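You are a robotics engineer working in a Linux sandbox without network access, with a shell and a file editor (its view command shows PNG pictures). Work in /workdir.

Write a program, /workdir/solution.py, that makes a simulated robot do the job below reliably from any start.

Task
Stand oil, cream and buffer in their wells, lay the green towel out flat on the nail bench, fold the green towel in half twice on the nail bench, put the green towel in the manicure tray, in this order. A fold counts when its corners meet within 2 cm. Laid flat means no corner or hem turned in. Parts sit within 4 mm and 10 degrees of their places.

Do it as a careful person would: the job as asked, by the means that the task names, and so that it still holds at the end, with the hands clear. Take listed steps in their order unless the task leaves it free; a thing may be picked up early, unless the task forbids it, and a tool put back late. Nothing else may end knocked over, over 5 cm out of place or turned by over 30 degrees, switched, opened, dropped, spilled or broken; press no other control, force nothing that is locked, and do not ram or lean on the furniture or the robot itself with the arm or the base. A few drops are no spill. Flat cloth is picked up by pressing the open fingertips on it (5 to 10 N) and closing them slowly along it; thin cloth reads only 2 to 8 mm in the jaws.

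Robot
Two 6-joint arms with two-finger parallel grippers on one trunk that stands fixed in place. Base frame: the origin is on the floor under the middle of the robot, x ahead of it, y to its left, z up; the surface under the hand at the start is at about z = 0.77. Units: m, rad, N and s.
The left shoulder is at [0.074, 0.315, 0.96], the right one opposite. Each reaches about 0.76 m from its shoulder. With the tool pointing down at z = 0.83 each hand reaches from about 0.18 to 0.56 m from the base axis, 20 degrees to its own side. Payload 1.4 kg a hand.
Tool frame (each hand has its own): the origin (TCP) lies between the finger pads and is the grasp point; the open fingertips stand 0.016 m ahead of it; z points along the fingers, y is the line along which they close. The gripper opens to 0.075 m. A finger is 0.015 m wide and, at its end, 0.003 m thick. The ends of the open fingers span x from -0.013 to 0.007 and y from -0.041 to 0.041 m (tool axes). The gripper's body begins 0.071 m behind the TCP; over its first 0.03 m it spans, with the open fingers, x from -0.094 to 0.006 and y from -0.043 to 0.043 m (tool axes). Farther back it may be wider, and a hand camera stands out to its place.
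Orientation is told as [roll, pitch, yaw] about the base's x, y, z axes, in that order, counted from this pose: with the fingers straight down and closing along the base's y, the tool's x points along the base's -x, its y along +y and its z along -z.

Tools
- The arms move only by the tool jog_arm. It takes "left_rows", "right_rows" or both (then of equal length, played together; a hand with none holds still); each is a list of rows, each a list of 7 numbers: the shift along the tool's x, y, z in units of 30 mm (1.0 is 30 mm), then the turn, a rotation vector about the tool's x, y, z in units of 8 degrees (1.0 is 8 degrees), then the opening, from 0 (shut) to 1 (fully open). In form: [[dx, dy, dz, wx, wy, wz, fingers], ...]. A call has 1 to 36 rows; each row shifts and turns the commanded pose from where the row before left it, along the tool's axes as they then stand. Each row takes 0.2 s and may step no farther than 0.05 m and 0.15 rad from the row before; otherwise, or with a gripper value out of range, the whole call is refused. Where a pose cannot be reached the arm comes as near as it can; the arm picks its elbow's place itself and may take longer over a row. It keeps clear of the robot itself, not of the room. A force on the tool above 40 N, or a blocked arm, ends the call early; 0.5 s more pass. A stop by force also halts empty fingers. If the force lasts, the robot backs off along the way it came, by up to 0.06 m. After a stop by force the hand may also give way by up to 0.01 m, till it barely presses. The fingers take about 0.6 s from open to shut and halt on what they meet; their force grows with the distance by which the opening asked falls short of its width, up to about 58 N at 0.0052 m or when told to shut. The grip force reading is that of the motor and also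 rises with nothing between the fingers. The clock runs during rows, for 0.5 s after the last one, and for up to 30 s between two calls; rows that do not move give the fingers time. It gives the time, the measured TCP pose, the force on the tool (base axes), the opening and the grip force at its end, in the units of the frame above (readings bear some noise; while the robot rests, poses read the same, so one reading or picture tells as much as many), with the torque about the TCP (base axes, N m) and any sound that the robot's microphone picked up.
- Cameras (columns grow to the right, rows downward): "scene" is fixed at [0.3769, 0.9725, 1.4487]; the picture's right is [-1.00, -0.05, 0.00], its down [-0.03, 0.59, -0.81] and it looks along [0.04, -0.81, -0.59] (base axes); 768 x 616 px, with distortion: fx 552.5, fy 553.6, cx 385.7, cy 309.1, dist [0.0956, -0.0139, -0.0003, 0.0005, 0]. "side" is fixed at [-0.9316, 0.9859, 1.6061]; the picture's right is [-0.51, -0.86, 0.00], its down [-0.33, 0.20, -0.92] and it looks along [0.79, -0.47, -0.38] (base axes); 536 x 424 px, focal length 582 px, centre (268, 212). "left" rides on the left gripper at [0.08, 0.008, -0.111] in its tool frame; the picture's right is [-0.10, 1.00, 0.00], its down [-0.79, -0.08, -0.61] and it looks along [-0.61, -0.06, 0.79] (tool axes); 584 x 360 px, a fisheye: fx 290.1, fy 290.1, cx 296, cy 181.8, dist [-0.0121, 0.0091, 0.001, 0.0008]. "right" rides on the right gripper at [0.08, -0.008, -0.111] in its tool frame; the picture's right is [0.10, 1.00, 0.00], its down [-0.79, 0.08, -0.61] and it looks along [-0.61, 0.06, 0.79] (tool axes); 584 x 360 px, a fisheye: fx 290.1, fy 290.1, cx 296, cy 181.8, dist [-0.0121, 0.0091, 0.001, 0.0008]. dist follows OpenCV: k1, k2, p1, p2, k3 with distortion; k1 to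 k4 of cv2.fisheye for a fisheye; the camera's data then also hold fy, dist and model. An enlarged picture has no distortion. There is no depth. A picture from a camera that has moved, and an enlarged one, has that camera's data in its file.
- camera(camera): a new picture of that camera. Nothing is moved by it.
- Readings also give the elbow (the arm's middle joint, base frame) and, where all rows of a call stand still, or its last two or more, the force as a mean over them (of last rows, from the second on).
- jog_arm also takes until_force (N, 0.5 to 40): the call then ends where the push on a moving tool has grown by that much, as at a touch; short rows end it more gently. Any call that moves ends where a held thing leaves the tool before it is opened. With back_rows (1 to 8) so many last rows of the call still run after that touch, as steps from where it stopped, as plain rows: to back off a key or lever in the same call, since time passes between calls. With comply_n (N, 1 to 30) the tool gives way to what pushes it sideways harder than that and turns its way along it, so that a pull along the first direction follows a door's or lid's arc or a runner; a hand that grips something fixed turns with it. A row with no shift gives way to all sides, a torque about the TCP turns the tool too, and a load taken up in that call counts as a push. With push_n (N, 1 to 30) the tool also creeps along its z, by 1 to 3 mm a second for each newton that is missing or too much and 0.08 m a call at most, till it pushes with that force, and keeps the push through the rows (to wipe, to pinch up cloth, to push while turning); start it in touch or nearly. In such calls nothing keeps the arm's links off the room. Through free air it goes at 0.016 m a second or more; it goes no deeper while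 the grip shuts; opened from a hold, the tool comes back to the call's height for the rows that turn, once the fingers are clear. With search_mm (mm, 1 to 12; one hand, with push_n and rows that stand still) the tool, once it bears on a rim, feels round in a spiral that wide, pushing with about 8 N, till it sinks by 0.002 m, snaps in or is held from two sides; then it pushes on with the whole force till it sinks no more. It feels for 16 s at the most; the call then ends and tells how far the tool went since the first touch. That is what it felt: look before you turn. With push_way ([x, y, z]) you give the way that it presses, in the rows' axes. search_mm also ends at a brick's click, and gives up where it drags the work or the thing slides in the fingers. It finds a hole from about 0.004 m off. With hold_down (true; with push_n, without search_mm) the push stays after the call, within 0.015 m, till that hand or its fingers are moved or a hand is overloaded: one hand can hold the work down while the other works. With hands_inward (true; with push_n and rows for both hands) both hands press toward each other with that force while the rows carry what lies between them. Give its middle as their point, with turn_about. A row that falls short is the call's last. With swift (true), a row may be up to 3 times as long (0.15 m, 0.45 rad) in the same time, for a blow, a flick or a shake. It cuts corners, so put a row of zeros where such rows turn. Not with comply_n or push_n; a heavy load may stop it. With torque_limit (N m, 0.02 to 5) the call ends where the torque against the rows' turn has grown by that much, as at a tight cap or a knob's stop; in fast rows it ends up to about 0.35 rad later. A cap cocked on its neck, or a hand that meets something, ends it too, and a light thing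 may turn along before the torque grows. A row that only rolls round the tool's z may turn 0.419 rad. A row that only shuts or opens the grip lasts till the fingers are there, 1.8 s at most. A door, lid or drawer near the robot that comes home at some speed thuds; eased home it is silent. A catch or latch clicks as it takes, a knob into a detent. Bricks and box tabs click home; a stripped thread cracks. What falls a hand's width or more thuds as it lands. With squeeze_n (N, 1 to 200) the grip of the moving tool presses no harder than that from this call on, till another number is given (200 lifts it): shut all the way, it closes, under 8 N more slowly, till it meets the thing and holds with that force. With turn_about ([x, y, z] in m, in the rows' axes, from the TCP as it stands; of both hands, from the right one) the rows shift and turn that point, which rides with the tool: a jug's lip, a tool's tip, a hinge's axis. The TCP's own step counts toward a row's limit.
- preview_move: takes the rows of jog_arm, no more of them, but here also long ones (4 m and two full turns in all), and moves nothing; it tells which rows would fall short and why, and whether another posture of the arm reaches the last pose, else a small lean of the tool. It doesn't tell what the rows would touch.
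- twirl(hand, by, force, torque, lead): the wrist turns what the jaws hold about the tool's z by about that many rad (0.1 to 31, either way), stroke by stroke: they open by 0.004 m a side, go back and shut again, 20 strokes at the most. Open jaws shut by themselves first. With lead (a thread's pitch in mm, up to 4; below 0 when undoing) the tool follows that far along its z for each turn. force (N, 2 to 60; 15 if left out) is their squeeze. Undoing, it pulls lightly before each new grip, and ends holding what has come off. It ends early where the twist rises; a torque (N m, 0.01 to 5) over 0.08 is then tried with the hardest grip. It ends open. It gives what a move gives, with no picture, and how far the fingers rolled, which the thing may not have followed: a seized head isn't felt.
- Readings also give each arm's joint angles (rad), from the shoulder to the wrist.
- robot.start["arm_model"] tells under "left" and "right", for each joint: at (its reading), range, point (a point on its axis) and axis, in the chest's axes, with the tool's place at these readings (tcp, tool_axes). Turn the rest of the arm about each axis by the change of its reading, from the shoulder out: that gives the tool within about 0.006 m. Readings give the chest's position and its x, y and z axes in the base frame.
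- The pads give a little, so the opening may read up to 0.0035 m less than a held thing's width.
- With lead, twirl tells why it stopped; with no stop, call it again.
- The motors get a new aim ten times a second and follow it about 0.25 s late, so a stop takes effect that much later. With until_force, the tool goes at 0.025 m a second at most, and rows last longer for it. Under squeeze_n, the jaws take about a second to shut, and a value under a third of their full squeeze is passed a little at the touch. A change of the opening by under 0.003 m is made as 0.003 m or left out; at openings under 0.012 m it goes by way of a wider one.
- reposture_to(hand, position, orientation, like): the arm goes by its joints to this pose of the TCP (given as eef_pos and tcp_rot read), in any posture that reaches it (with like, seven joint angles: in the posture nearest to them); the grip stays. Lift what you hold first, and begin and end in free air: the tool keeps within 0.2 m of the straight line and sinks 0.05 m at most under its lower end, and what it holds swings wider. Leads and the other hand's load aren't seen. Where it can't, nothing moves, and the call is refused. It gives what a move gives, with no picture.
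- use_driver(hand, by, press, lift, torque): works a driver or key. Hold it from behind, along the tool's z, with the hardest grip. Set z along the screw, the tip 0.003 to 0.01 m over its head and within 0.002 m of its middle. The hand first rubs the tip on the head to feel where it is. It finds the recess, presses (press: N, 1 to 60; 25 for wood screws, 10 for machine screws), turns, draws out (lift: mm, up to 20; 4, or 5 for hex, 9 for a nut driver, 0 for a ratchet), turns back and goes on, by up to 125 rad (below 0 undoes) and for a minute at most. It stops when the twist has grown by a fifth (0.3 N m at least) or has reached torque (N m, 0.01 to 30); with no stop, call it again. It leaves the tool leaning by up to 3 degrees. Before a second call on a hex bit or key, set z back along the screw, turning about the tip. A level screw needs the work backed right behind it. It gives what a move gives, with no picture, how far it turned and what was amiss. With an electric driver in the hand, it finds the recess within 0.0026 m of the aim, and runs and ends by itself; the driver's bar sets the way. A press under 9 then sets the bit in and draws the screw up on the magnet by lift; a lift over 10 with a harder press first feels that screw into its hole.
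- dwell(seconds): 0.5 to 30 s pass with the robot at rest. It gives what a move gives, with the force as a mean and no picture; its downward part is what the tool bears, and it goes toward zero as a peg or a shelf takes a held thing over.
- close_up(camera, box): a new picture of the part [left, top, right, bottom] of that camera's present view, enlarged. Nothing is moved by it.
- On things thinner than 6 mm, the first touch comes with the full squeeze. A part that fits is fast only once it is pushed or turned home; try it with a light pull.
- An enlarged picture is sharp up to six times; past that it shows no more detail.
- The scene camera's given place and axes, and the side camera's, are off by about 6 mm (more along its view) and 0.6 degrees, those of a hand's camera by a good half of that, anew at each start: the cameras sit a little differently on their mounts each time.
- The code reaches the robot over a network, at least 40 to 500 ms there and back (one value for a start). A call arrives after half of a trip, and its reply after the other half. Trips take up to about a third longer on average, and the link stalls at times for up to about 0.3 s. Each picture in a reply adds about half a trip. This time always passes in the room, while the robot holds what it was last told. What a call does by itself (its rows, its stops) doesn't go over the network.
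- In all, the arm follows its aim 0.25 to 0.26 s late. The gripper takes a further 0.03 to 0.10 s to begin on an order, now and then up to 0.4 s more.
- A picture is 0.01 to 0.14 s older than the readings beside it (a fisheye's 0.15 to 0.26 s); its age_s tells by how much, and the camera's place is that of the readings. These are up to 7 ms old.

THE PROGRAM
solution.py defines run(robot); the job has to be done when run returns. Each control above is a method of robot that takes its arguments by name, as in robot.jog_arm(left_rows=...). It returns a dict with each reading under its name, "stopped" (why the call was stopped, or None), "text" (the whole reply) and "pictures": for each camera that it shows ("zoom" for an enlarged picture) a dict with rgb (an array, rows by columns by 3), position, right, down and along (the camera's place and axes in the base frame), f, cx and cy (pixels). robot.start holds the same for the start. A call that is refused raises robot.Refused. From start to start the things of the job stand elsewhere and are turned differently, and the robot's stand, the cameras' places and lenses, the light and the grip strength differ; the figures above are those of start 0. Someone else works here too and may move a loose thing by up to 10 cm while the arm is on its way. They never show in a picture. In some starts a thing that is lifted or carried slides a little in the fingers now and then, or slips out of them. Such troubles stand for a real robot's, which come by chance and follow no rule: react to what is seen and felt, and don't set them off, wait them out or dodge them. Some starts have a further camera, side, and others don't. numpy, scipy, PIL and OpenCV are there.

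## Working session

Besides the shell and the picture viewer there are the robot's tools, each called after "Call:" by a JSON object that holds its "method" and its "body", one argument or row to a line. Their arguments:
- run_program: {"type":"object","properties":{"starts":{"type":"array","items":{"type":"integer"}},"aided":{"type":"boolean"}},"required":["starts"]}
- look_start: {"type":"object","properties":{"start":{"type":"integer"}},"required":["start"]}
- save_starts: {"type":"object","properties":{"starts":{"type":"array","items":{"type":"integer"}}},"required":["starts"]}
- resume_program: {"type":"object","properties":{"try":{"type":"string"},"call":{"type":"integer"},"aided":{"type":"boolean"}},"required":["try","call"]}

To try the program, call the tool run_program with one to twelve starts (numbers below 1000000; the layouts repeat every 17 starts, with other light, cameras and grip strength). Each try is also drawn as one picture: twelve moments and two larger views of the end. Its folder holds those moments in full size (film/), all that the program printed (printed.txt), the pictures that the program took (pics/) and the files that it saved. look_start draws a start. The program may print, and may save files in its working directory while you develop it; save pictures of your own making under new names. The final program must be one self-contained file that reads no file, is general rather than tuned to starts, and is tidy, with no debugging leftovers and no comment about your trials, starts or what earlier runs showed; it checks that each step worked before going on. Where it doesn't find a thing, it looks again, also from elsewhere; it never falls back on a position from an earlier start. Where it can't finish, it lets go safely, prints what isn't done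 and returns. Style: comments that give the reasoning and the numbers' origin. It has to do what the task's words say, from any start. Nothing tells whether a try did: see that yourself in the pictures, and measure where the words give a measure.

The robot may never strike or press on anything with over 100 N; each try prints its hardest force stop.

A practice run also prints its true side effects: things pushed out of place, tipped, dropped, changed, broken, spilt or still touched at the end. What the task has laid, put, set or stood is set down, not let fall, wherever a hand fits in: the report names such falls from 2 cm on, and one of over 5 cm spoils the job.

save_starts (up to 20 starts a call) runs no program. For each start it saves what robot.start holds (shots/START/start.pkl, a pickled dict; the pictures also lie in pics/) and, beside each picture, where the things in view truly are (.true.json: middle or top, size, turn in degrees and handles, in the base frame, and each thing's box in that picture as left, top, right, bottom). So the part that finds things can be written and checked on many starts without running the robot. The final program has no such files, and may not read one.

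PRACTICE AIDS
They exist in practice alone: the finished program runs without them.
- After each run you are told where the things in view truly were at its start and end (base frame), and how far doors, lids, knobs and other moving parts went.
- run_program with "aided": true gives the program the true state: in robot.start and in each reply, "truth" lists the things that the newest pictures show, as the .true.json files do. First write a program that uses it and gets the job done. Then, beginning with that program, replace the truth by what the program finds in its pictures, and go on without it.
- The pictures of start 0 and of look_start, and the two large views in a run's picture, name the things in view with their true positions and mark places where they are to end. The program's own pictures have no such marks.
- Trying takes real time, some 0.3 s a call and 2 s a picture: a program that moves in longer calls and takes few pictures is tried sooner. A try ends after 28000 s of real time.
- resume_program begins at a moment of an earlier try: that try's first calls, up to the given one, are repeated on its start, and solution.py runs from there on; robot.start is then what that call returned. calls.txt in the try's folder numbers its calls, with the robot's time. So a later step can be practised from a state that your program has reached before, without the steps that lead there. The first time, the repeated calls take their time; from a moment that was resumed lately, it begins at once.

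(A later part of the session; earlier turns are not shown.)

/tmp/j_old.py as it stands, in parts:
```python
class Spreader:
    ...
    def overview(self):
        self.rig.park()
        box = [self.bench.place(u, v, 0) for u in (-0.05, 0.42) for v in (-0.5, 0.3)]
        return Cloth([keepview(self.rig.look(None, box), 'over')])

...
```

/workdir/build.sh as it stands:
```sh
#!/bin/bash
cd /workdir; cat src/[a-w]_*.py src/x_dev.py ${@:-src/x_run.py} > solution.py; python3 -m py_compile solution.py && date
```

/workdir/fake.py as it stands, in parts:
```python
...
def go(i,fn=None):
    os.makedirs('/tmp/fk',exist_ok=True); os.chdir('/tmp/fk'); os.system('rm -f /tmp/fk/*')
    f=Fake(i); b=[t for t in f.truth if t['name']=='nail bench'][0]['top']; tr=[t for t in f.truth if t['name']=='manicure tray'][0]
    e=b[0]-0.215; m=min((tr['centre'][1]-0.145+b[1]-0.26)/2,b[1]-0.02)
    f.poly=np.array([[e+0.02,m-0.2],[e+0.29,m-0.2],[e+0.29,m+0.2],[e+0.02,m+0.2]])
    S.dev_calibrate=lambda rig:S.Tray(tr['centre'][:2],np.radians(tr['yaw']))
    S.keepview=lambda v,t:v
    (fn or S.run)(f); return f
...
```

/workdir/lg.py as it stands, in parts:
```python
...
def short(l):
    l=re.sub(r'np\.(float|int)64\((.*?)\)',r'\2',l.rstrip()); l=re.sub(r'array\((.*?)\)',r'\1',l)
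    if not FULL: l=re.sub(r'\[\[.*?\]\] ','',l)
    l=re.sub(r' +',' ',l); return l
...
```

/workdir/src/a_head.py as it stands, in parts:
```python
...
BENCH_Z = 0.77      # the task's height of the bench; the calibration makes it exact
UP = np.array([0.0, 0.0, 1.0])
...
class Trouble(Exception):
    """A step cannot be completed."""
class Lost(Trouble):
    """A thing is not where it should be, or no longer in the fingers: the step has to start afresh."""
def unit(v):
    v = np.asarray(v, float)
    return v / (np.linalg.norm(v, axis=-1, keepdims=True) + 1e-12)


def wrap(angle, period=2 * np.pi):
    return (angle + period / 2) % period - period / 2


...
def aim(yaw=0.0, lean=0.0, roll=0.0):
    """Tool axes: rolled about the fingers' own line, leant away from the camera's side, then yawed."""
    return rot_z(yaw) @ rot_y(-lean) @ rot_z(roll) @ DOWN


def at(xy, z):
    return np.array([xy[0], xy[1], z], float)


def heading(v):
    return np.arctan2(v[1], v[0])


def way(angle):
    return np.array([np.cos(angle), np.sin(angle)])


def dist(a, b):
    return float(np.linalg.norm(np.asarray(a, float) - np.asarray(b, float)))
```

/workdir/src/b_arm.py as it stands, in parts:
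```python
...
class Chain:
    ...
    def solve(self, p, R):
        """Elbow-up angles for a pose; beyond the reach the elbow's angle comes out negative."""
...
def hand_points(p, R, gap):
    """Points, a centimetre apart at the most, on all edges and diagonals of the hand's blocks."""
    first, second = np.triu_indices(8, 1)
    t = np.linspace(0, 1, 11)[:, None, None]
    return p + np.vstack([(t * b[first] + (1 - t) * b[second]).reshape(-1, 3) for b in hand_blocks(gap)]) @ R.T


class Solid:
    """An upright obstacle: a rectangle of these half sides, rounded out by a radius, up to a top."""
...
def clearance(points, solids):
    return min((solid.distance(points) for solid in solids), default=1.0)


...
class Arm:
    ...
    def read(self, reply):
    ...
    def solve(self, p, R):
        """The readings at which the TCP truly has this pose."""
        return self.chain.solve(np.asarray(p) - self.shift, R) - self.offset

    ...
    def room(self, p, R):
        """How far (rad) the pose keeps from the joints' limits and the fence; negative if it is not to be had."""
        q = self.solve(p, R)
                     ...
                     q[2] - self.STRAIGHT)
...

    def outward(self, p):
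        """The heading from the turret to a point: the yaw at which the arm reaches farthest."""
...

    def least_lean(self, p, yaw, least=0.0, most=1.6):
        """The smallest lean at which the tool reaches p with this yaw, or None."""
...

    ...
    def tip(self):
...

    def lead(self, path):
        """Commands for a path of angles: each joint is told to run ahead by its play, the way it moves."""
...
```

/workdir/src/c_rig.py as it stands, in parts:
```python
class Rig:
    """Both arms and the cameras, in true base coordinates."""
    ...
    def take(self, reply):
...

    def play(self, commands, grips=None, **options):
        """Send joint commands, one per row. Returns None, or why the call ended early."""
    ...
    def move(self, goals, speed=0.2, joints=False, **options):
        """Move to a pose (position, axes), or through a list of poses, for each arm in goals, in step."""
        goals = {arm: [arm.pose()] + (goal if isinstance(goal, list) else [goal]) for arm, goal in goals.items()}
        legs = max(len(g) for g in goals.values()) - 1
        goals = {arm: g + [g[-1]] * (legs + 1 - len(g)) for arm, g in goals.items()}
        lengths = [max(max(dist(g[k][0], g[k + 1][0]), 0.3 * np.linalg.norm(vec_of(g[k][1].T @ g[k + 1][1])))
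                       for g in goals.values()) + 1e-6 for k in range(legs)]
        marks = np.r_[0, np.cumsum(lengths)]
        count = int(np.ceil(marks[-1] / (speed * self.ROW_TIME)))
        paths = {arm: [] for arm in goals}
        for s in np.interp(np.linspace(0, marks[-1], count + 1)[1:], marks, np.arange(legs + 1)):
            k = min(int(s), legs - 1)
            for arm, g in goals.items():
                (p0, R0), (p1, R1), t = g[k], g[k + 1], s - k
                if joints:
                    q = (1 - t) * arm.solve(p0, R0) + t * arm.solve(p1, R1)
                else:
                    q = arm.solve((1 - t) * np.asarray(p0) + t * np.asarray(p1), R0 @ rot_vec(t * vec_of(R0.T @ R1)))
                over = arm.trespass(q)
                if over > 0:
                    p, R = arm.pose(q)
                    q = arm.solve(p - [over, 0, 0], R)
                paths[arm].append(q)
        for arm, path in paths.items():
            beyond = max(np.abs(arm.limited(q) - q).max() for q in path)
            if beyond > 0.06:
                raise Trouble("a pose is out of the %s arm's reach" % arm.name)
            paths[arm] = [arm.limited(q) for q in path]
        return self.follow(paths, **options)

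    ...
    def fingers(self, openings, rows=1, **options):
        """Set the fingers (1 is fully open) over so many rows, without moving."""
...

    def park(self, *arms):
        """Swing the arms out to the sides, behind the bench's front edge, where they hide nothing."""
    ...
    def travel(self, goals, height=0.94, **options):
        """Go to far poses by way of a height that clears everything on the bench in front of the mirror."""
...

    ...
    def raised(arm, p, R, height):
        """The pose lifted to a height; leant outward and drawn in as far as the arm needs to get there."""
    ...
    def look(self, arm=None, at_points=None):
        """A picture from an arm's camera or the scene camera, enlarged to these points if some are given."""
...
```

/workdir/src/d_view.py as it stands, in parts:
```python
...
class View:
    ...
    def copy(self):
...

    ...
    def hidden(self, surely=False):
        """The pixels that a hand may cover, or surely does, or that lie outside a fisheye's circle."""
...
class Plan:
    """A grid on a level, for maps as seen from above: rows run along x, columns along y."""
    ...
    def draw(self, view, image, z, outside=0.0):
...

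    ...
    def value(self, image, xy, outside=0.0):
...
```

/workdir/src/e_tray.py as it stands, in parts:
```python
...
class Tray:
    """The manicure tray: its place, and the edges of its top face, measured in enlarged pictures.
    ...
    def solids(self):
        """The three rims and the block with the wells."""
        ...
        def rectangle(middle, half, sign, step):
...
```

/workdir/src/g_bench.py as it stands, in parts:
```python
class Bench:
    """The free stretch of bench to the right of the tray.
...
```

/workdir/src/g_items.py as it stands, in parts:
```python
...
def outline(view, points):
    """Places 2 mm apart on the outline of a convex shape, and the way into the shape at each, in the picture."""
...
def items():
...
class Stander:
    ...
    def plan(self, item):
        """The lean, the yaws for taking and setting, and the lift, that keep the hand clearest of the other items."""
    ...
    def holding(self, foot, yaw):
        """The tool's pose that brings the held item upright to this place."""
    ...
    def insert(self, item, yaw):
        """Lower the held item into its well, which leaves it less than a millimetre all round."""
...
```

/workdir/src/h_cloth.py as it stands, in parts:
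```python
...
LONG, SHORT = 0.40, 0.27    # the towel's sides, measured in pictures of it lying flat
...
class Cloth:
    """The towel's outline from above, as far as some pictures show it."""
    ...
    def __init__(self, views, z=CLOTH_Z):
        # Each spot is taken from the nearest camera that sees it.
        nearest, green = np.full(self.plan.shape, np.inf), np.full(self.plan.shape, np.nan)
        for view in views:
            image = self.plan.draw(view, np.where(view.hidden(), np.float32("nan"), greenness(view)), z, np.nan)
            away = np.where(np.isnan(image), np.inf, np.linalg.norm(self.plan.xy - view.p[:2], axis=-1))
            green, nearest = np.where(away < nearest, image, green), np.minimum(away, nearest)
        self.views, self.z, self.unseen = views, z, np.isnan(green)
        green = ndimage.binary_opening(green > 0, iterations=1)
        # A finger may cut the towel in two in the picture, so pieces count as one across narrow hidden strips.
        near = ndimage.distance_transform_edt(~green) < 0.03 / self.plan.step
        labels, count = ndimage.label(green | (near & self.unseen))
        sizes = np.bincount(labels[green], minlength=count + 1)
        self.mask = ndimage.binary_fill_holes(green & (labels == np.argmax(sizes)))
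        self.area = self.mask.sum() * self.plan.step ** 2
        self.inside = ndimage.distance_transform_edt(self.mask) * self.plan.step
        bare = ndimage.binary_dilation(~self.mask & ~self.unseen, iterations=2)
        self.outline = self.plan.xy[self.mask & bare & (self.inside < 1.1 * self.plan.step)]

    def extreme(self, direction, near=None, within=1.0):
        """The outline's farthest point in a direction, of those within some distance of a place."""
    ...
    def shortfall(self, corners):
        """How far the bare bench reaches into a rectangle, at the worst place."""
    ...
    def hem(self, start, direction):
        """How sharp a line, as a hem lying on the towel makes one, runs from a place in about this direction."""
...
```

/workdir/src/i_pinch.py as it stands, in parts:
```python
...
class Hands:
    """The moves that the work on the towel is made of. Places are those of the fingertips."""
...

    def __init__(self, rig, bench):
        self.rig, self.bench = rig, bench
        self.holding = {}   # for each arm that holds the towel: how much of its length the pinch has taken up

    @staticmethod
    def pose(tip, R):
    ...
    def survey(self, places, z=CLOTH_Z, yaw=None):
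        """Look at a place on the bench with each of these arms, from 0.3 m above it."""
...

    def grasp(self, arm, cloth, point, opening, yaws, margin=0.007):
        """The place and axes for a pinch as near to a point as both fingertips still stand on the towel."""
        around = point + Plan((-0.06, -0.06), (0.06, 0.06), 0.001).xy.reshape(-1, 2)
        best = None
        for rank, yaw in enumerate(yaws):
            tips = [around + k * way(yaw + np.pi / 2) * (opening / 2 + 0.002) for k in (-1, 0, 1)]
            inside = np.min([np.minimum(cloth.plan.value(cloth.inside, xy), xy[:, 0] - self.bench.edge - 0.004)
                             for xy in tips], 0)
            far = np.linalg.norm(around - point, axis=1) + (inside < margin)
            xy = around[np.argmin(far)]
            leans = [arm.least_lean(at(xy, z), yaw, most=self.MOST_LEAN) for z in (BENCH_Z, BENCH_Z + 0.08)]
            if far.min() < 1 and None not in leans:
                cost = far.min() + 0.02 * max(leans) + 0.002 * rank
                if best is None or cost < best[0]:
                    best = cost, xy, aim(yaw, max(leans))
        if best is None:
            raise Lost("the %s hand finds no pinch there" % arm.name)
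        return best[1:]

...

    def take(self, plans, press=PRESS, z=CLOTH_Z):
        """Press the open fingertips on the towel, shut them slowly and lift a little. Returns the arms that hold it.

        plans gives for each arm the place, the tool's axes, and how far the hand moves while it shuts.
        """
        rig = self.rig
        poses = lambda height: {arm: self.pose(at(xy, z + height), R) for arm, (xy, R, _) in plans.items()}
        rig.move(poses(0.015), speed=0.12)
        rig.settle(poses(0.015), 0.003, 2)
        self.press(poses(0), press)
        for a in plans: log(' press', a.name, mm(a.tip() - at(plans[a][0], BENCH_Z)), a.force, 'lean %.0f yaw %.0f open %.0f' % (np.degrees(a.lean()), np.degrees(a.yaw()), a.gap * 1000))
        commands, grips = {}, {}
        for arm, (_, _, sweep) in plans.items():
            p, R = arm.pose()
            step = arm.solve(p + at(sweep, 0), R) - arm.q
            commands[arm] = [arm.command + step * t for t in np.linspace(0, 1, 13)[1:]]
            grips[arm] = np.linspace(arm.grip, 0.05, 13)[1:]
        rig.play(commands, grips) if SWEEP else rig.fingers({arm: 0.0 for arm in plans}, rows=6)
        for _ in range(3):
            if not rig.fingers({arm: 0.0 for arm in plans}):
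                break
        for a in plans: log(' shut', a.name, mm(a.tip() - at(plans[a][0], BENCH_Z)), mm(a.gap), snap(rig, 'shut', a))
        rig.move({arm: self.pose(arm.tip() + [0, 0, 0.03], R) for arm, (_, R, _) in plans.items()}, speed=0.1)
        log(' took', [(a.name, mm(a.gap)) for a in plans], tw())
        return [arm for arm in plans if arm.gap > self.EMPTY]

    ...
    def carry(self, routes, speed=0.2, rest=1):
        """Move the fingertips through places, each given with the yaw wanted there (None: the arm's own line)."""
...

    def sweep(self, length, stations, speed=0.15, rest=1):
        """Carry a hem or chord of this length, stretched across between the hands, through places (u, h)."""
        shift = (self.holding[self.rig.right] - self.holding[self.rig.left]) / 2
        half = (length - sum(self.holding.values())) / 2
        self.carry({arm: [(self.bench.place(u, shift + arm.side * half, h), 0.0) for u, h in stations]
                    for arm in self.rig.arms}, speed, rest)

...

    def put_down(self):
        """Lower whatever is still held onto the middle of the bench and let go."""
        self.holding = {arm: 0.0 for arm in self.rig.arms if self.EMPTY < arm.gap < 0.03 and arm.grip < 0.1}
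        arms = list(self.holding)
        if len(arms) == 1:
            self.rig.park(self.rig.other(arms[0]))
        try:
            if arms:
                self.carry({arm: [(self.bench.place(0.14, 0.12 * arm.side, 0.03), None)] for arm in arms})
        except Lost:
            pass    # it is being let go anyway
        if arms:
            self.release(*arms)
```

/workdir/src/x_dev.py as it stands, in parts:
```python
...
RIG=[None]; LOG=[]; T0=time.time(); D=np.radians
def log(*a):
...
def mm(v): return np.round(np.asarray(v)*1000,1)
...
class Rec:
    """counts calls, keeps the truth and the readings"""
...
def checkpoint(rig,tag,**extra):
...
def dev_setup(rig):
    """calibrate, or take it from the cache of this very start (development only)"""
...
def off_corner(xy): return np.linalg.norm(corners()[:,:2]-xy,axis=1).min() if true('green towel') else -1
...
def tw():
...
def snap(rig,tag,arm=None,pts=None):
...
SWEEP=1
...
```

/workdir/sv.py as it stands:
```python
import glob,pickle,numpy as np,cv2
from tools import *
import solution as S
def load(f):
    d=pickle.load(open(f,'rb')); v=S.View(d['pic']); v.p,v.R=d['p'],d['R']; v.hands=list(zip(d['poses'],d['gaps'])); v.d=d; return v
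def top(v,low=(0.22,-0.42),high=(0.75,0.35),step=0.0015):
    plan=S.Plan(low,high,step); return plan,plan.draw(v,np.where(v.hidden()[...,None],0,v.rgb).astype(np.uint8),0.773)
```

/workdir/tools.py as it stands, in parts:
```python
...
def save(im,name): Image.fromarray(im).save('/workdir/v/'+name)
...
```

View /workdir/runs/015_start12/film.png

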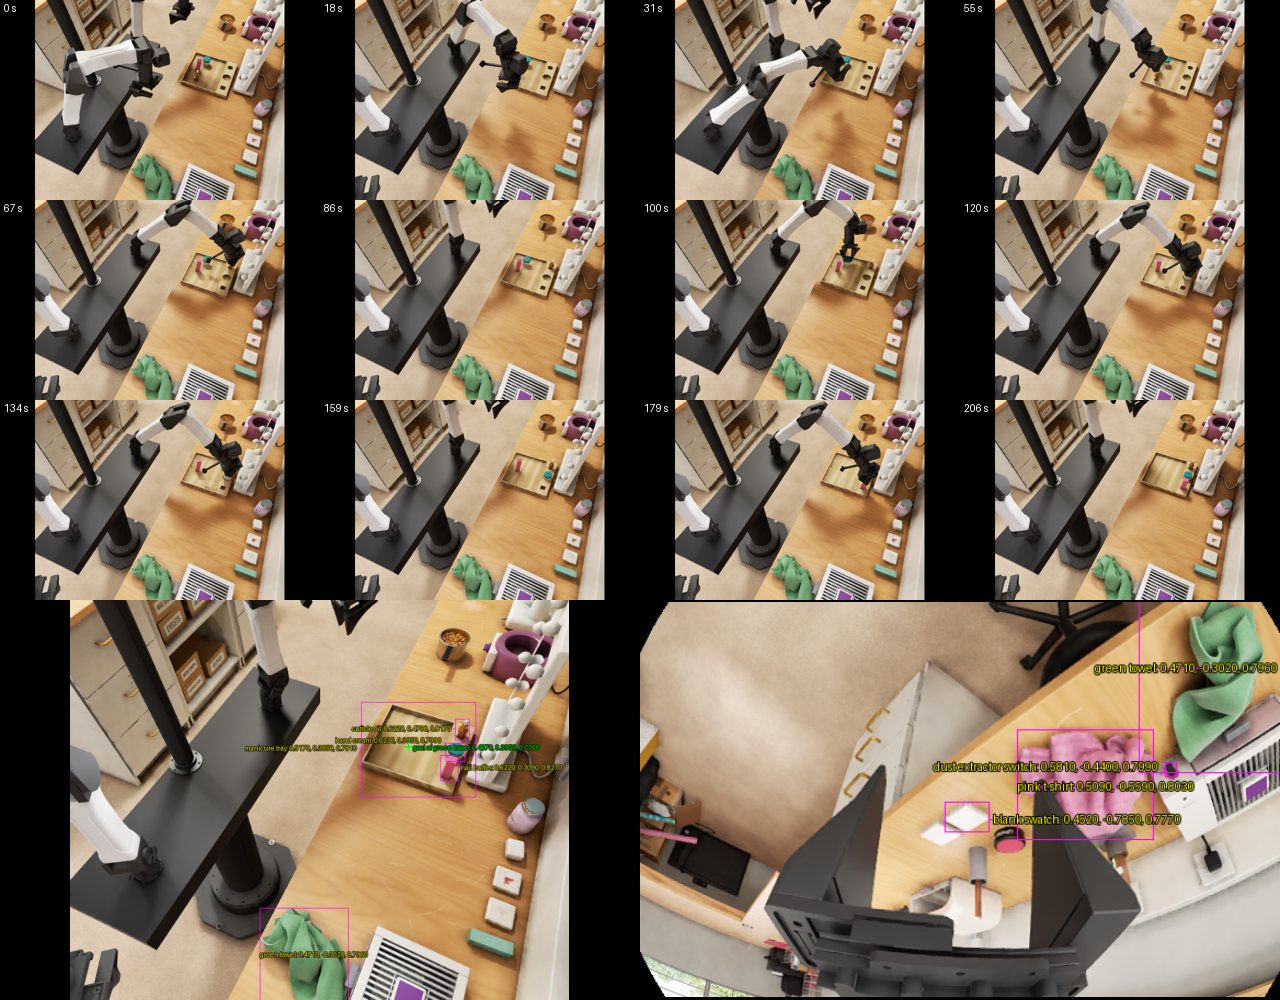

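```bash
cd /workdir && python3 - <<'E'
s=open('src/i_pinch.py').read()
s=s.replace('''    def __init__(self, rig, bench):
        self.rig, self.bench = rig, bench
        self.holding = {}   # for each arm that holds the towel: how much of its length the pinch has taken up
''','''    def __init__(self, rig, bench, solids):
        self.rig, self.bench, self.solids = rig, bench, solids
        self.holding = {}   # for each arm that holds the towel: where it was pinched, from the corner
''')
a=s.index('    def grasp(self'); b=s.index('    def take(self, plans')
s=s[:a]+'''    def overview(self):
        """The towel as the scene camera sees it, with the arms out of the way."""
        self.rig.park()
        return Cloth([self.rig.look(None, [self.bench.place(u, v) for u in (-0.05, 0.42) for v in (-0.55, 0.3)])])

    def grasp(self, arm, cloth, point, opening, chord, margin=0.007):
        """A pinch as near to a point as both fingertips still stand on the towel, closing along a chord if it can."""
        around = point + Plan((-0.06, -0.06), (0.06, 0.06), 0.001).xy.reshape(-1, 2)
        options = []
        for turn in np.radians(np.arange(-60, 61, 15)):
            yaw = wrap(heading(chord) + np.pi / 2 + turn - arm.outward(point), np.pi) + arm.outward(point)
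            tips = [around + k * way(yaw + np.pi / 2) * (opening / 2 + 0.002) for k in (-1, 0, 1)]
            inside = np.min([np.minimum(cloth.plan.value(cloth.inside, xy), xy[:, 0] - self.bench.edge - 0.004)
                             for xy in tips], 0)
            far = np.linalg.norm(around - point, axis=1) + (inside < margin)
            xy = around[np.argmin(far)]
            leans = [arm.least_lean(self.pose(at(xy, z), aim(yaw))[0], yaw, most=self.MOST_LEAN) for z in (BENCH_Z, BENCH_Z + 0.07)]
            if far.min() < 1 and None not in leans:
                R = aim(yaw, max(leans))
                if clearance(hand_points(*self.pose(at(xy, BENCH_Z), R), opening), self.solids) > 0.004:
                    options.append((far.min() + 0.02 * max(leans) + 0.03 * abs(turn), xy, R))
        if not options:
            raise Lost("the %s hand finds no pinch there" % arm.name)
        return min(options, key=lambda option: option[0])[1:]

    def pinch(self, cloth, wanted):
        """Pinch up the towel at corners.

        wanted gives for each arm the corner, the way it points, and the way the towel will be stretched from it.
        """
        rig = self.rig
        for attempt in range(3):
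            opening = self.OPENING + 0.01 * attempt
            todo = {arm: want for arm, want in wanted.items() if arm not in self.holding}
            above = {}
            for arm, (corner, _, chord) in todo.items():
                xy, R = self.grasp(arm, cloth, corner, opening, chord)
                arm.grip, above[arm] = opening / 0.075, self.pose(at(xy, BENCH_Z + 0.07), R)
            rig.travel(above, height=0 if attempt else 0.92, rest=2)
            plans, offsets = {}, {}
            for arm, (corner, pointing, chord) in todo.items():
                near = Cloth([rig.look(arm)])
                corner = near.extreme(pointing, corner, 0.06)
                xy, R = self.grasp(arm, near, corner, opening, chord)
                # The finger on the towel's side stays put and the other one sweeps the corner toward it.
                sweep = unit(R[:2, 1]) * np.dot(R[:2, 1], unit(chord)) * opening / 2
                plans[arm], offsets[arm] = (xy, R, sweep * SWEEP), xy + sweep - corner
                log(' corner', arm.name, mm(corner), 'true off', mm(off_corner(corner)), 'pinch off', mm(xy - corner), 'taken', mm(offsets[arm]))
            self.holding.update({arm: offsets[arm] for arm in self.take(plans)})
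            if all(arm in self.holding for arm in wanted):
                return
        raise Lost("the towel does not come up in the fingers")

'''+s[b:]
a=s.index('    def sweep(self, length'); b=s.index('    def put_down(self)')
s=s[:a]+'''    def stretched(self, length, stations, speed=0.15, rest=1):
        """Carry a hem or chord of this length, stretched across between the hands, through places (u, h)."""
        # Beyond 0.18 m from the middle a hand would meet the extractor or the tray.
        sides = {arm: arm.side * min(length / 2 - np.linalg.norm(offset), 0.18) for arm, offset in self.holding.items()}
        self.carry({arm: [(self.bench.place(u, v, h), 0.0) for u, h in stations] for arm, v in sides.items()}, speed, rest)

    def release(self, arms, opening=0.026, sweep=0.0):
        """Open the fingers and lift them clear. With a sweep of 1 the inner finger stays where it is."""
        rig, commands, grips = self.rig, {}, {}
        for arm in arms:
            p, R = arm.pose()
            step = arm.solve(p + sweep * SWEEP * R[:, 1] * R[1, 1] * arm.side * opening / 2, R) - arm.q
            commands[arm] = arm.lead([arm.q + step * t for t in np.linspace(0, 1, 6)[1:]])
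            grips[arm] = np.linspace(0, opening / 0.075, 6)[1:]
            self.holding.pop(arm, None)
        if rig.play(commands, grips):
            rig.fingers({arm: opening / 0.075 for arm in arms})
        rig.move({arm: rig.raised(arm, *arm.pose(), arm.pose()[0][2] + 0.07) for arm in arms}, speed=0.15)

'''+s[b:]
s=s.replace('self.holding = {arm: 0.0 for arm in self.rig.arms if','self.holding = {arm: np.zeros(2) for arm in self.rig.arms if').replace('self.release(*arms)','self.release(arms)')
open('src/i_pinch.py','w').write(s)
s=open('src/c_rig.py').read()
s=s.replace('raise Trouble("a pose is out of','raise Lost("a pose is out of')
open('src/c_rig.py','w').write(s)
E
cat > src/j_spread.py <<'E'


class Spreader:
    """Lays the towel out flat, with its long sides along the bench.

    Whatever the towel hangs from, its lowest point is a true corner, and when it is then drawn down onto the bench
    that corner trails, flat and free. So each lay hands over a corner to pinch for the next.
    """

    DIAGONAL = np.hypot(LONG, SHORT)
    LEFT = np.array([0.0, 1.0])

    def __init__(self, hands):
        self.hands, self.rig, self.bench = hands, hands.rig, hands.bench

    def grab(self):
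        """Take the heap anywhere with the right hand, well inside its outline."""
        hands, arm, home = self.hands, self.rig.right, self.bench.place(0.08, -0.15)[:2]
        seen = hands.overview()
        xy = seen.plan.xy[seen.mask].mean(0) if seen.area > 0.004 else self.bench.place(0.12, -0.25)[:2]
        for _ in range(3):
            cloth = hands.survey({arm: xy})
            if cloth.area < 0.004:
                raise Lost("the towel is not in sight")
            deep = cloth.plan.xy[cloth.inside > min(0.035, 0.9 * cloth.inside.max())]
            xy, R = hands.grasp(arm, cloth, deep[np.argmin(np.linalg.norm(deep - home, axis=1))], 0.05, self.LEFT)
            arm.grip = 0.05 / 0.075
            self.rig.travel({arm: hands.pose(at(xy, BENCH_Z + 0.1), R)}, height=0.9, rest=2)
            # Someone may have moved it while the arm was on its way.
            if cloth.plan.value(Cloth([self.rig.look(arm)]).inside, xy) > 0.015 and hands.take({arm: (xy, R, (0, 0))}, 0.008):
                hands.holding[arm] = np.zeros(2)
                return
        raise Lost("the towel does not come up in the fingers")

    def drag(self):
        """Hang the towel from the right hand and draw it down to the right. Returns the way to its trailing end."""
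        arm, place = self.rig.right, self.bench.place
        # It hangs as far to the left as the arm gets, and comes down in front of the extractor.
        v = next((v for v in np.arange(0.14, 0, -0.02)
                  if arm.least_lean(place(0.13, v, 0.49), arm.outward(place(0.13, v)), most=1.5) is not None), 0.0)
        top, end = place(0.13, v, 0.49), place(0.10, max(v - 0.5, -0.41), 0.02)
        self.hands.carry({arm: [(arm.tip() + [0, 0, 0.12], arm.yaw()), (top, None)]}, 0.25, rest=3)
        log(' hung', round(v, 2), mm(arm.gap), tw())
        self.hands.carry({arm: [(end, 0.0)]})
        log(' dragged', tw())
        return unit((top - end)[:2])

    def tail(self, arm, grip, direction, length):
        """Look for the trailing corner, about so far from where the towel was held."""
        cloth = self.hands.survey({arm: grip[:2] + direction * length})
        return cloth, cloth.extreme(direction)

    def take_diagonal(self):
        """Get two opposite corners into the hands."""
        hands, (left, right) = self.hands, self.rig.arms
        self.grab()
        direction = self.drag()
        for _ in range(3):
            grip = right.tip()
            hands.release([right], 0.04)
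            cloth, corner = self.tail(right, grip, direction, 0.3)
            hands.pinch(cloth, {right: (corner, direction, -direction)})
            direction = self.drag()
            grip = right.tip()
            cloth, corner = self.tail(left, grip, direction, 0.4)
            log(' length', mm(dist(corner, grip[:2])), mm(np.linalg.norm(hands.holding[right])))
            # Anything shorter than the diagonal means that the towel is caught in itself, or not held at a corner.
            if dist(corner, grip[:2]) + np.linalg.norm(hands.holding[right]) > self.DIAGONAL - 0.045:
                hands.carry({right: [(grip + at(0.025 * direction, 0), 0.0)]})
                hands.pinch(cloth, {left: (corner, direction, -direction)})
                return
            self.rig.park(left)
        raise Lost("the towel does not hang out to its full length")

    def lay_outward(self, length, depth):
        """Draw the towel, which hangs so deep, over the bench's edge and down: the edge combs its lower end back."""
        self.hands.stretched(length, [(0.08, 0.12), (0.06, depth + 0.05), (-0.035, depth + 0.05)], 0.2, rest=3)
        log(' hangs', tw(), snap(self.rig, 'hang', None, [self.bench.place(a, b, c) for a in (-.1, .2) for b in (-.25, .25) for c in (0, .3)]))
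        self.hands.stretched(length, [(-0.035, depth - 0.03), (0.1, depth - 0.08), (depth + 0.035, 0.025)])
        log(' laid out', tw())

    def take_long_hem(self):
        """With the diagonal in the hands, lay down the two flaps that hang from it and change over to the upper one.

        Its long hem can be lifted freely; the lower flap's would carry the upper flap up with it.
        """
        hands, (left, right), place = self.hands, self.rig.arms, self.bench.place
        self.lay_outward(self.DIAGONAL - 0.01, LONG * SHORT / self.DIAGONAL)
        ends = {arm: arm.tip()[:2] for arm in self.rig.arms}
        hands.release([left])
        cloth = hands.survey({left: place(0.09, 0.02)}, yaw=0.0)
        pointing = {arm: np.array([-1.0, 0.2 * arm.side]) for arm in ends}
        tips = {arm: cloth.extreme(pointing[arm], place(0.03, 0.11 * arm.side)[:2], 0.09) for arm in ends}
        # The flaps' long hems cross in a notch, and only the upper one can be seen to go on from there.
        middle = (tips[left] + tips[right]) / 2
        notch = cloth.extreme([1, 0], middle + [0.04, 0], 0.055)
        lines = {arm: cloth.hem(notch, notch - tips[arm]) for arm in ends}
        upper = max(lines, key=lines.get)
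        log(' flaps', [mm(t) for t in tips.values()], mm(notch), np.round(list(lines.values()), 3))
        other = self.rig.other(upper)
        if upper is right:
            hands.release([right])
            cloth = hands.survey({left: ends[left] - [0.04, 0]})
            hands.pinch(cloth, {left: (cloth.extreme([0.5, 1], ends[left], 0.09), [0.5, 1], -self.LEFT)})
            cloth = hands.survey({right: tips[right]})
        hands.pinch(cloth, {upper: (tips[upper], pointing[upper], ends[other] - tips[upper])})

    def take_near_hem(self, cloth):
        pointing = {arm: np.array([-1.0, arm.side]) for arm in self.rig.arms}
        corners = {arm: cloth.extreme(pointing[arm]) for arm in pointing}
        self.hands.pinch(cloth, {arm: (corners[arm], pointing[arm], corners[self.rig.other(arm)] - corners[arm])
                                 for arm in corners})

    def lay_inward(self):
        """Hang the towel over the place of its far hem and draw it down toward the robot."""
        hands = self.hands
        hands.stretched(LONG, [(0.1, 0.15), (0.25, SHORT + 0.03), (0.345, SHORT + 0.02)], 0.2, rest=3)
        log(' hangs', tw())
        # A shallow descent at the touch drags the lower hem a little, so that it cannot curl under.
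        hands.stretched(LONG, [(0.27, SHORT - 0.035), (0.13, 0.12), (0.04, 0.02), (0.035, 0.006)], 0.12)
        log(' down', [mm(a.tip()) for a in self.rig.arms], tw())
        hands.release(self.rig.arms, hands.OPENING, 1.0)

    def inspect(self):
        return self.hands.survey({arm: self.bench.place(0.11, 0.17 * arm.side) for arm in self.rig.arms}, yaw=0.0)

    @staticmethod
    def is_flat(cloth):
        """A corner or hem that is turned in leaves a gap in the rectangle, or makes it short."""
        corners = cloth.rectangle()
        sides = dist(corners[0], corners[1]), dist(corners[1], corners[2])
        log('inspect', mm(sides), 'short', mm(cloth.shortfall(corners)), 'area %.3f' % (cloth.area / LONG / SHORT), tw())
        return abs(sides[0] - LONG) < 0.012 and abs(sides[1] - SHORT) < 0.01 and cloth.shortfall(corners) < 0.009

    def run(self):
        """One attempt. Returns the towel lying flat."""
        self.take_diagonal()
        self.take_long_hem()
        for lay in range(6):
            # Each hem in turn gets to hang free and to trail.
            if lay % 2:
                self.lay_inward()
            else:
                self.lay_outward(LONG - 0.005, SHORT - 0.012)
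                self.hands.release(self.rig.arms)
            cloth = self.inspect()
            if self.is_flat(cloth):
                return cloth
            if cloth.area < 0.7 * LONG * SHORT:
                break
            self.take_near_hem(cloth)
        raise Lost("the towel does not lie flat")
E
cat > src/x_run.py <<'E'

@guarded
def run(robot):
    global SWEEP
    rig=RIG[0]=Rig(Rec(robot))
    tray,bench=dev_setup(rig)
    hands=Hands(rig,bench,tray.solids()+[bench.extractor])
    Spreader(hands).run()
    checkpoint(rig,'flat')
E
./build.sh; cat fake.py
```

```text
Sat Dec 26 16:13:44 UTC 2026
"""A stand-in robot for dry runs: ideal kinematics, no physics. Pictures show a fixed green polygon."""
import sys, pickle, json, numpy as np, cv2, os
from scipy.spatial.transform import Rotation
import solution as S
class Fake:
    class Refused(Exception): pass
    def __init__(s,i,poly=None):
        s.start=pickle.load(open(f'/workdir/shots/{i}/start.pkl','rb'))
        s.truth=json.load(open(f'/workdir/shots/{i}/pics/000_scene.true.json'))['things']; s.start['truth']=s.truth
        s.arms={n:S.Arm(n,s.start) for n in S.HANDS}; s.cmd={n:a.reading for n,a in s.arms.items()}
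        s.pose=dict(s.cmd); s.gap={n:0.075 for n in S.HANDS}; s.t=0; s.poly=poly; s.rel={}; s.trace=[]
        for n in S.HANDS:
            v=S.View(s.start['pictures'][n]); p,R=s.cmd[n]; s.rel[n]=(R.T@(v.p-p),R.T@v.R)
    def reply(s,**k):
        r=dict(stopped=None,time=s.t,truth=s.truth,**k)
        for n,(p,R) in s.pose.items():
            ch=s.arms[n].chain; q=ch.solve(p,R); a=np.zeros(7); a[ch.USED]=(q-ch.zero)*ch.sign
            r.update({n+'_eef_pos':list(p),n+'_tcp_rot':list(Rotation.from_matrix(R@S.DOWN.T).as_euler('xyz')),n+'_joint angles':list(a),n+'_opening':s.gap[n],n+'_contact_force':[0,0,0],n+'_moment':[0,0,0]})
        return r
    def jog_arm(s,**k):
        for n in S.HANDS:
            rows=k.get(n+'_rows')
            if not rows: continue
            assert len(rows)<=36
            ch=s.arms[n].chain; q=ch.solve(*s.pose[n])
            for r in rows:
                p,R=s.cmd[n]; assert np.linalg.norm(r[:3])*0.03<=0.05 and np.linalg.norm(r[3:6])*np.radians(8)<=0.15 and 0<=r[6]<=1,r
                s.cmd[n]=(p+R@np.array(r[:3])*0.03,R@S.rot_vec(np.radians(8)*np.array(r[3:6])))
                c=ch.solve(*s.cmd[n])-S.Arm.SAG; q=np.clip(q,c-S.Arm.PLAY,c+S.Arm.PLAY)
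                p,R=ch.pose(q); p[2]+=max(0,0.773-(p+R@S.TIP)[2]); s.pose[n]=(p,R); s.gap[n]=max(0.0035,r[6]*0.075); s.trace.append((n,p,R,s.gap[n]))
        s.t+=0.2*max(len(k.get(n+'_rows') or []) for n in S.HANDS)+0.7
        return s.reply()
    def dwell(s,seconds): s.t+=seconds; return s.reply()
    def shot(s,n):
        pic=dict(s.start['pictures'][n])
        if n!='scene':
            p,R=s.pose[n]; pic['position']=p+R@s.rel[n][0]; pic['right'],pic['down'],pic['along']=(R@s.rel[n][1]).T
        v=S.View(pic); im=np.empty_like(v.rgb); im[:]=(200,150,90)
        P=np.concatenate([np.linspace(a,b,30) for a,b in zip(s.poly,np.roll(s.poly,-1,0))]); 
        cv2.fillPoly(im,[(np.clip(v.project(np.c_[P,np.full(len(P),0.773)]),-3e3,3e3)*16).astype(np.int32)],(80,130,80),cv2.LINE_AA,4); pic['rgb']=im; return pic
    def camera(s,camera): return dict(pictures={camera:s.shot(camera)},truth=s.truth)
    def close_up(s,camera,box): return dict(pictures={'zoom':s.shot(camera)},truth=s.truth)
def go(i,fn=None):
    os.makedirs('/tmp/fk',exist_ok=True); os.chdir('/tmp/fk'); os.system('rm -f /tmp/fk/*')
    f=Fake(i); b=[t for t in f.truth if t['name']=='nail bench'][0]['top']; tr=[t for t in f.truth if t['name']=='manicure tray'][0]
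    e=b[0]-0.215; m=min((tr['centre'][1]-0.145+b[1]-0.26)/2,b[1]-0.02)
    f.poly=np.array([[e+0.02,m-0.2],[e+0.29,m-0.2],[e+0.29,m+0.2],[e+0.02,m+0.2]])
    S.dev_calibrate=lambda rig:S.Tray(tr['centre'][:2],np.radians(tr['yaw']))
    S.keepview=lambda v,t:v
    (fn or S.run)(f); return f
if __name__=='__main__':
    for i in map(int,sys.argv[1:]): print('start',i); f=go(i); print(' time',f.t)
```

```bash
cd /workdir && python3 - <<'E'
s=open('fake.py').read()
a=s.index('    S.dev_calibrate=')
s=s[:a]+'''    S.keepview=lambda v,t:v; S.SNAP=False
    rig=S.RIG[0]=S.Rig(S.Rec(f)); tray=S.Tray(tr['centre'][:2],np.radians(tr['yaw'])); B=S.Bench.__new__(S.Bench); B.edge,B.middle,B.mirror_end=e,m,b[1]+0.26
    B.extractor=S.Solid([e+0.33,b[1]-0.41],0.845,(0.11,0.153))
    for a in rig.arms: a.fence=np.array([tray.p[0]+0.158,B.mirror_end])
    hands=S.Hands(rig,B,tray.solids()+[B.extractor]); f.tray=tray
    fn(f,hands)
    cl=min((S.clearance(S.hand_points(p,R,g),hands.solids),n,tuple(np.round(p-B.place(0,0),2))) for n,p,R,g in f.trace[::2]); print(' clear',cl,'time',round(f.t))
def step(name,fn,*a):
    try: return fn(*a)
    except S.Trouble as t: print('  ',name,repr(t))
def spread(f,h):
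    sp=S.Spreader(h); L,R=h.rig.arms; P=f.poly
    step('grab',sp.grab); d=step('drag',sp.drag); step('rel',h.release,[R])
    c=step('insp',sp.inspect); print('  flat',sp.is_flat(c)); step('near',sp.take_near_hem,c)
    step('out',sp.lay_outward,0.47,0.224); step('out2',sp.lay_outward,0.395,0.258); step('in',sp.lay_inward)
if __name__=='__main__':
    for i in map(int,sys.argv[2:]): print('start',i); go(i,globals()[sys.argv[1]])
'''
open('fake.py','w').write(s)
E
time python3 fake.py spread 15 0 1 3 10 12; grep -E 'hung|inspect|corner' /tmp/fk/log.txt | cut -c1-140
```

```text
start 15
  flat False
 clear (np.float64(0.012870650145465873), 'right', (np.float64(0.26), np.float64(-0.18), np.float64(0.04))) time 83
start 0
  flat False
 clear (np.float64(0.02606004038948989), 'right', (np.float64(0.26), np.float64(-0.18), np.float64(0.04))) time 79
start 1
  flat False
 clear (np.float64(0.027216790958567216), 'right', (np.float64(0.26), np.float64(-0.18), np.float64(0.04))) time 79
start 3
  flat False
 clear (np.float64(0.014627713090486522), 'right', (np.float64(0.25), np.float64(-0.18), np.float64(0.04))) time 79
start 10
   grab Lost("a pose is out of the right arm's reach")
  flat False
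 clear (np.float64(0.006854861846325694), 'right', (np.float64(0.25), np.float64(-0.18), np.float64(0.04))) time 67
start 12
   grab Lost("a pose is out of the right arm's reach")
  flat False
 clear (np.float64(0.014305878408335998), 'right', (np.float64(0.25), np.float64(-0.18), np.float64(0.04))) time 68
  14.3   11 #5  hung 0.12 50.0 [[513, -245, 3], [363, -262, 3], [385, -250, 40], [585, -409, 21]] open 0.24 top 0.844{'box': [292, 474, 428,
  26.1   11 #11 inspect [400.5 271.5] short 66.0 area 0.968 [[513, -245, 3], [363, -262, 3], [385, -250, 40], [585, -409, 21]] open 0.24 top
  28.0   12 #13  corner left [377.3 225.7] true off 475.8 pinch off [  7. -31.] taken [  6.9 -55. ]
  28.0   12 #14  corner right [ 377.3 -171.8] true off 78.6 pinch off [ 7. 31.] taken [ 7.1 55. ]
real	0m14.125s
user	0m13.110s
sys	0m0.909s
```

```bash
cd /workdir && python3 - <<'E'
s=open('src/i_pinch.py').read()
old=s[s.index("            leans = [arm.least_lean(self.pose"):s.index("        if not options:")]
new='''            for lean in np.arange(0, self.MOST_LEAN, 0.025) if far.min() < 1 else ():
                poses = [self.pose(at(xy, BENCH_Z + h), aim(yaw, lean)) for h in (-0.01, 0.1)]
                if min(arm.room(*pose) for pose in poses) > 0.02:
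                    if clearance(hand_points(poses[0][0] + 0.01 * UP, poses[0][1], opening), self.solids) > 0.004:
                        options.append((far.min() + 0.02 * lean + 0.03 * abs(turn), xy, aim(yaw, lean)))
                    break
'''
s=s.replace(old,new); open('src/i_pinch.py','w').write(s)
E
./build.sh; cat >> sv.py <<'E'
def cloth_im(c,low=(0.22,-0.5),high=(0.8,0.35)):
    "top view of a Cloth: nearest camera's colours, unseen blue, outline red; up = +x, left = +y"
    P=c.plan; im=np.zeros(P.shape+(3,),np.uint8); near=np.full(P.shape,np.inf)
    for v in c.views:
        ok=np.isfinite(P.draw(v,np.where(v.hidden(),np.float32('nan'),np.float32(0)),c.z,np.nan)); d=np.where(ok,np.linalg.norm(P.xy-v.p[:2],axis=-1),np.inf)
        im[d<near]=P.draw(v,v.rgb,c.z)[d<near]; near=np.minimum(near,d)
    im[c.unseen]=(0,0,90); ij=np.round((c.outline-P.low)/P.step).astype(int); im[ij[:,0],ij[:,1]]=(255,0,0)
    a=((np.array(low)-P.low)/P.step).astype(int); b=((np.array(high)-P.low)/P.step).astype(int)
    return im[a[0]:b[0],a[1]:b[1]][::-1,::-1].copy()
E
python3 - <<'E'
import sys; sys.path.insert(0,'/workdir')
from fake import *
import sv
def t(f,h):
    sp=S.Spreader(h); step('grab',sp.grab); c=sp.inspect(); print(sp.is_flat(c)); sv.save(sv.cloth_im(c),'a.png')
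go(12,t)
E
```

```text
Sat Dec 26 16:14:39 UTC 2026
False
 clear (np.float64(0.05151745233554213), 'right', (np.float64(0.13), np.float64(-0.11), np.float64(0.02))) time 26
```

View /workdir/v/a.png

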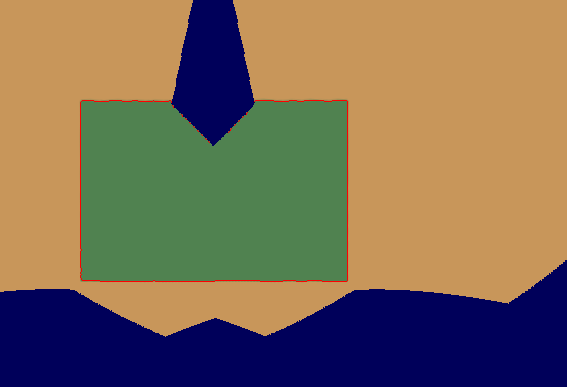

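```bash
cd /workdir && python3 - <<'E'
s=open('src/h_cloth.py').read()
s=s.replace("self.views, self.z, self.unseen = views, z, np.isnan(green)","self.views, self.z, self.unseen = views, z, ndimage.binary_dilation(np.isnan(green), iterations=2)")
open('src/h_cloth.py','w').write(s)
s=open('src/j_spread.py').read()
s=s.replace("self.bench.place(0.11, 0.17 * arm.side)","self.bench.place(0.09, 0.17 * arm.side)")
open('src/j_spread.py','w').write(s)
E
./build.sh; python3 fake.py spread 10 15
```

```text
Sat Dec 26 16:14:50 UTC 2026
start 10
  flat True
 clear (np.float64(0.006853007143205553), 'right', (np.float64(0.25), np.float64(-0.18), np.float64(0.04))) time 78
start 15
  flat True
 clear (np.float64(0.012845090969199474), 'right', (np.float64(0.26), np.float64(-0.18), np.float64(0.04))) time 80
```

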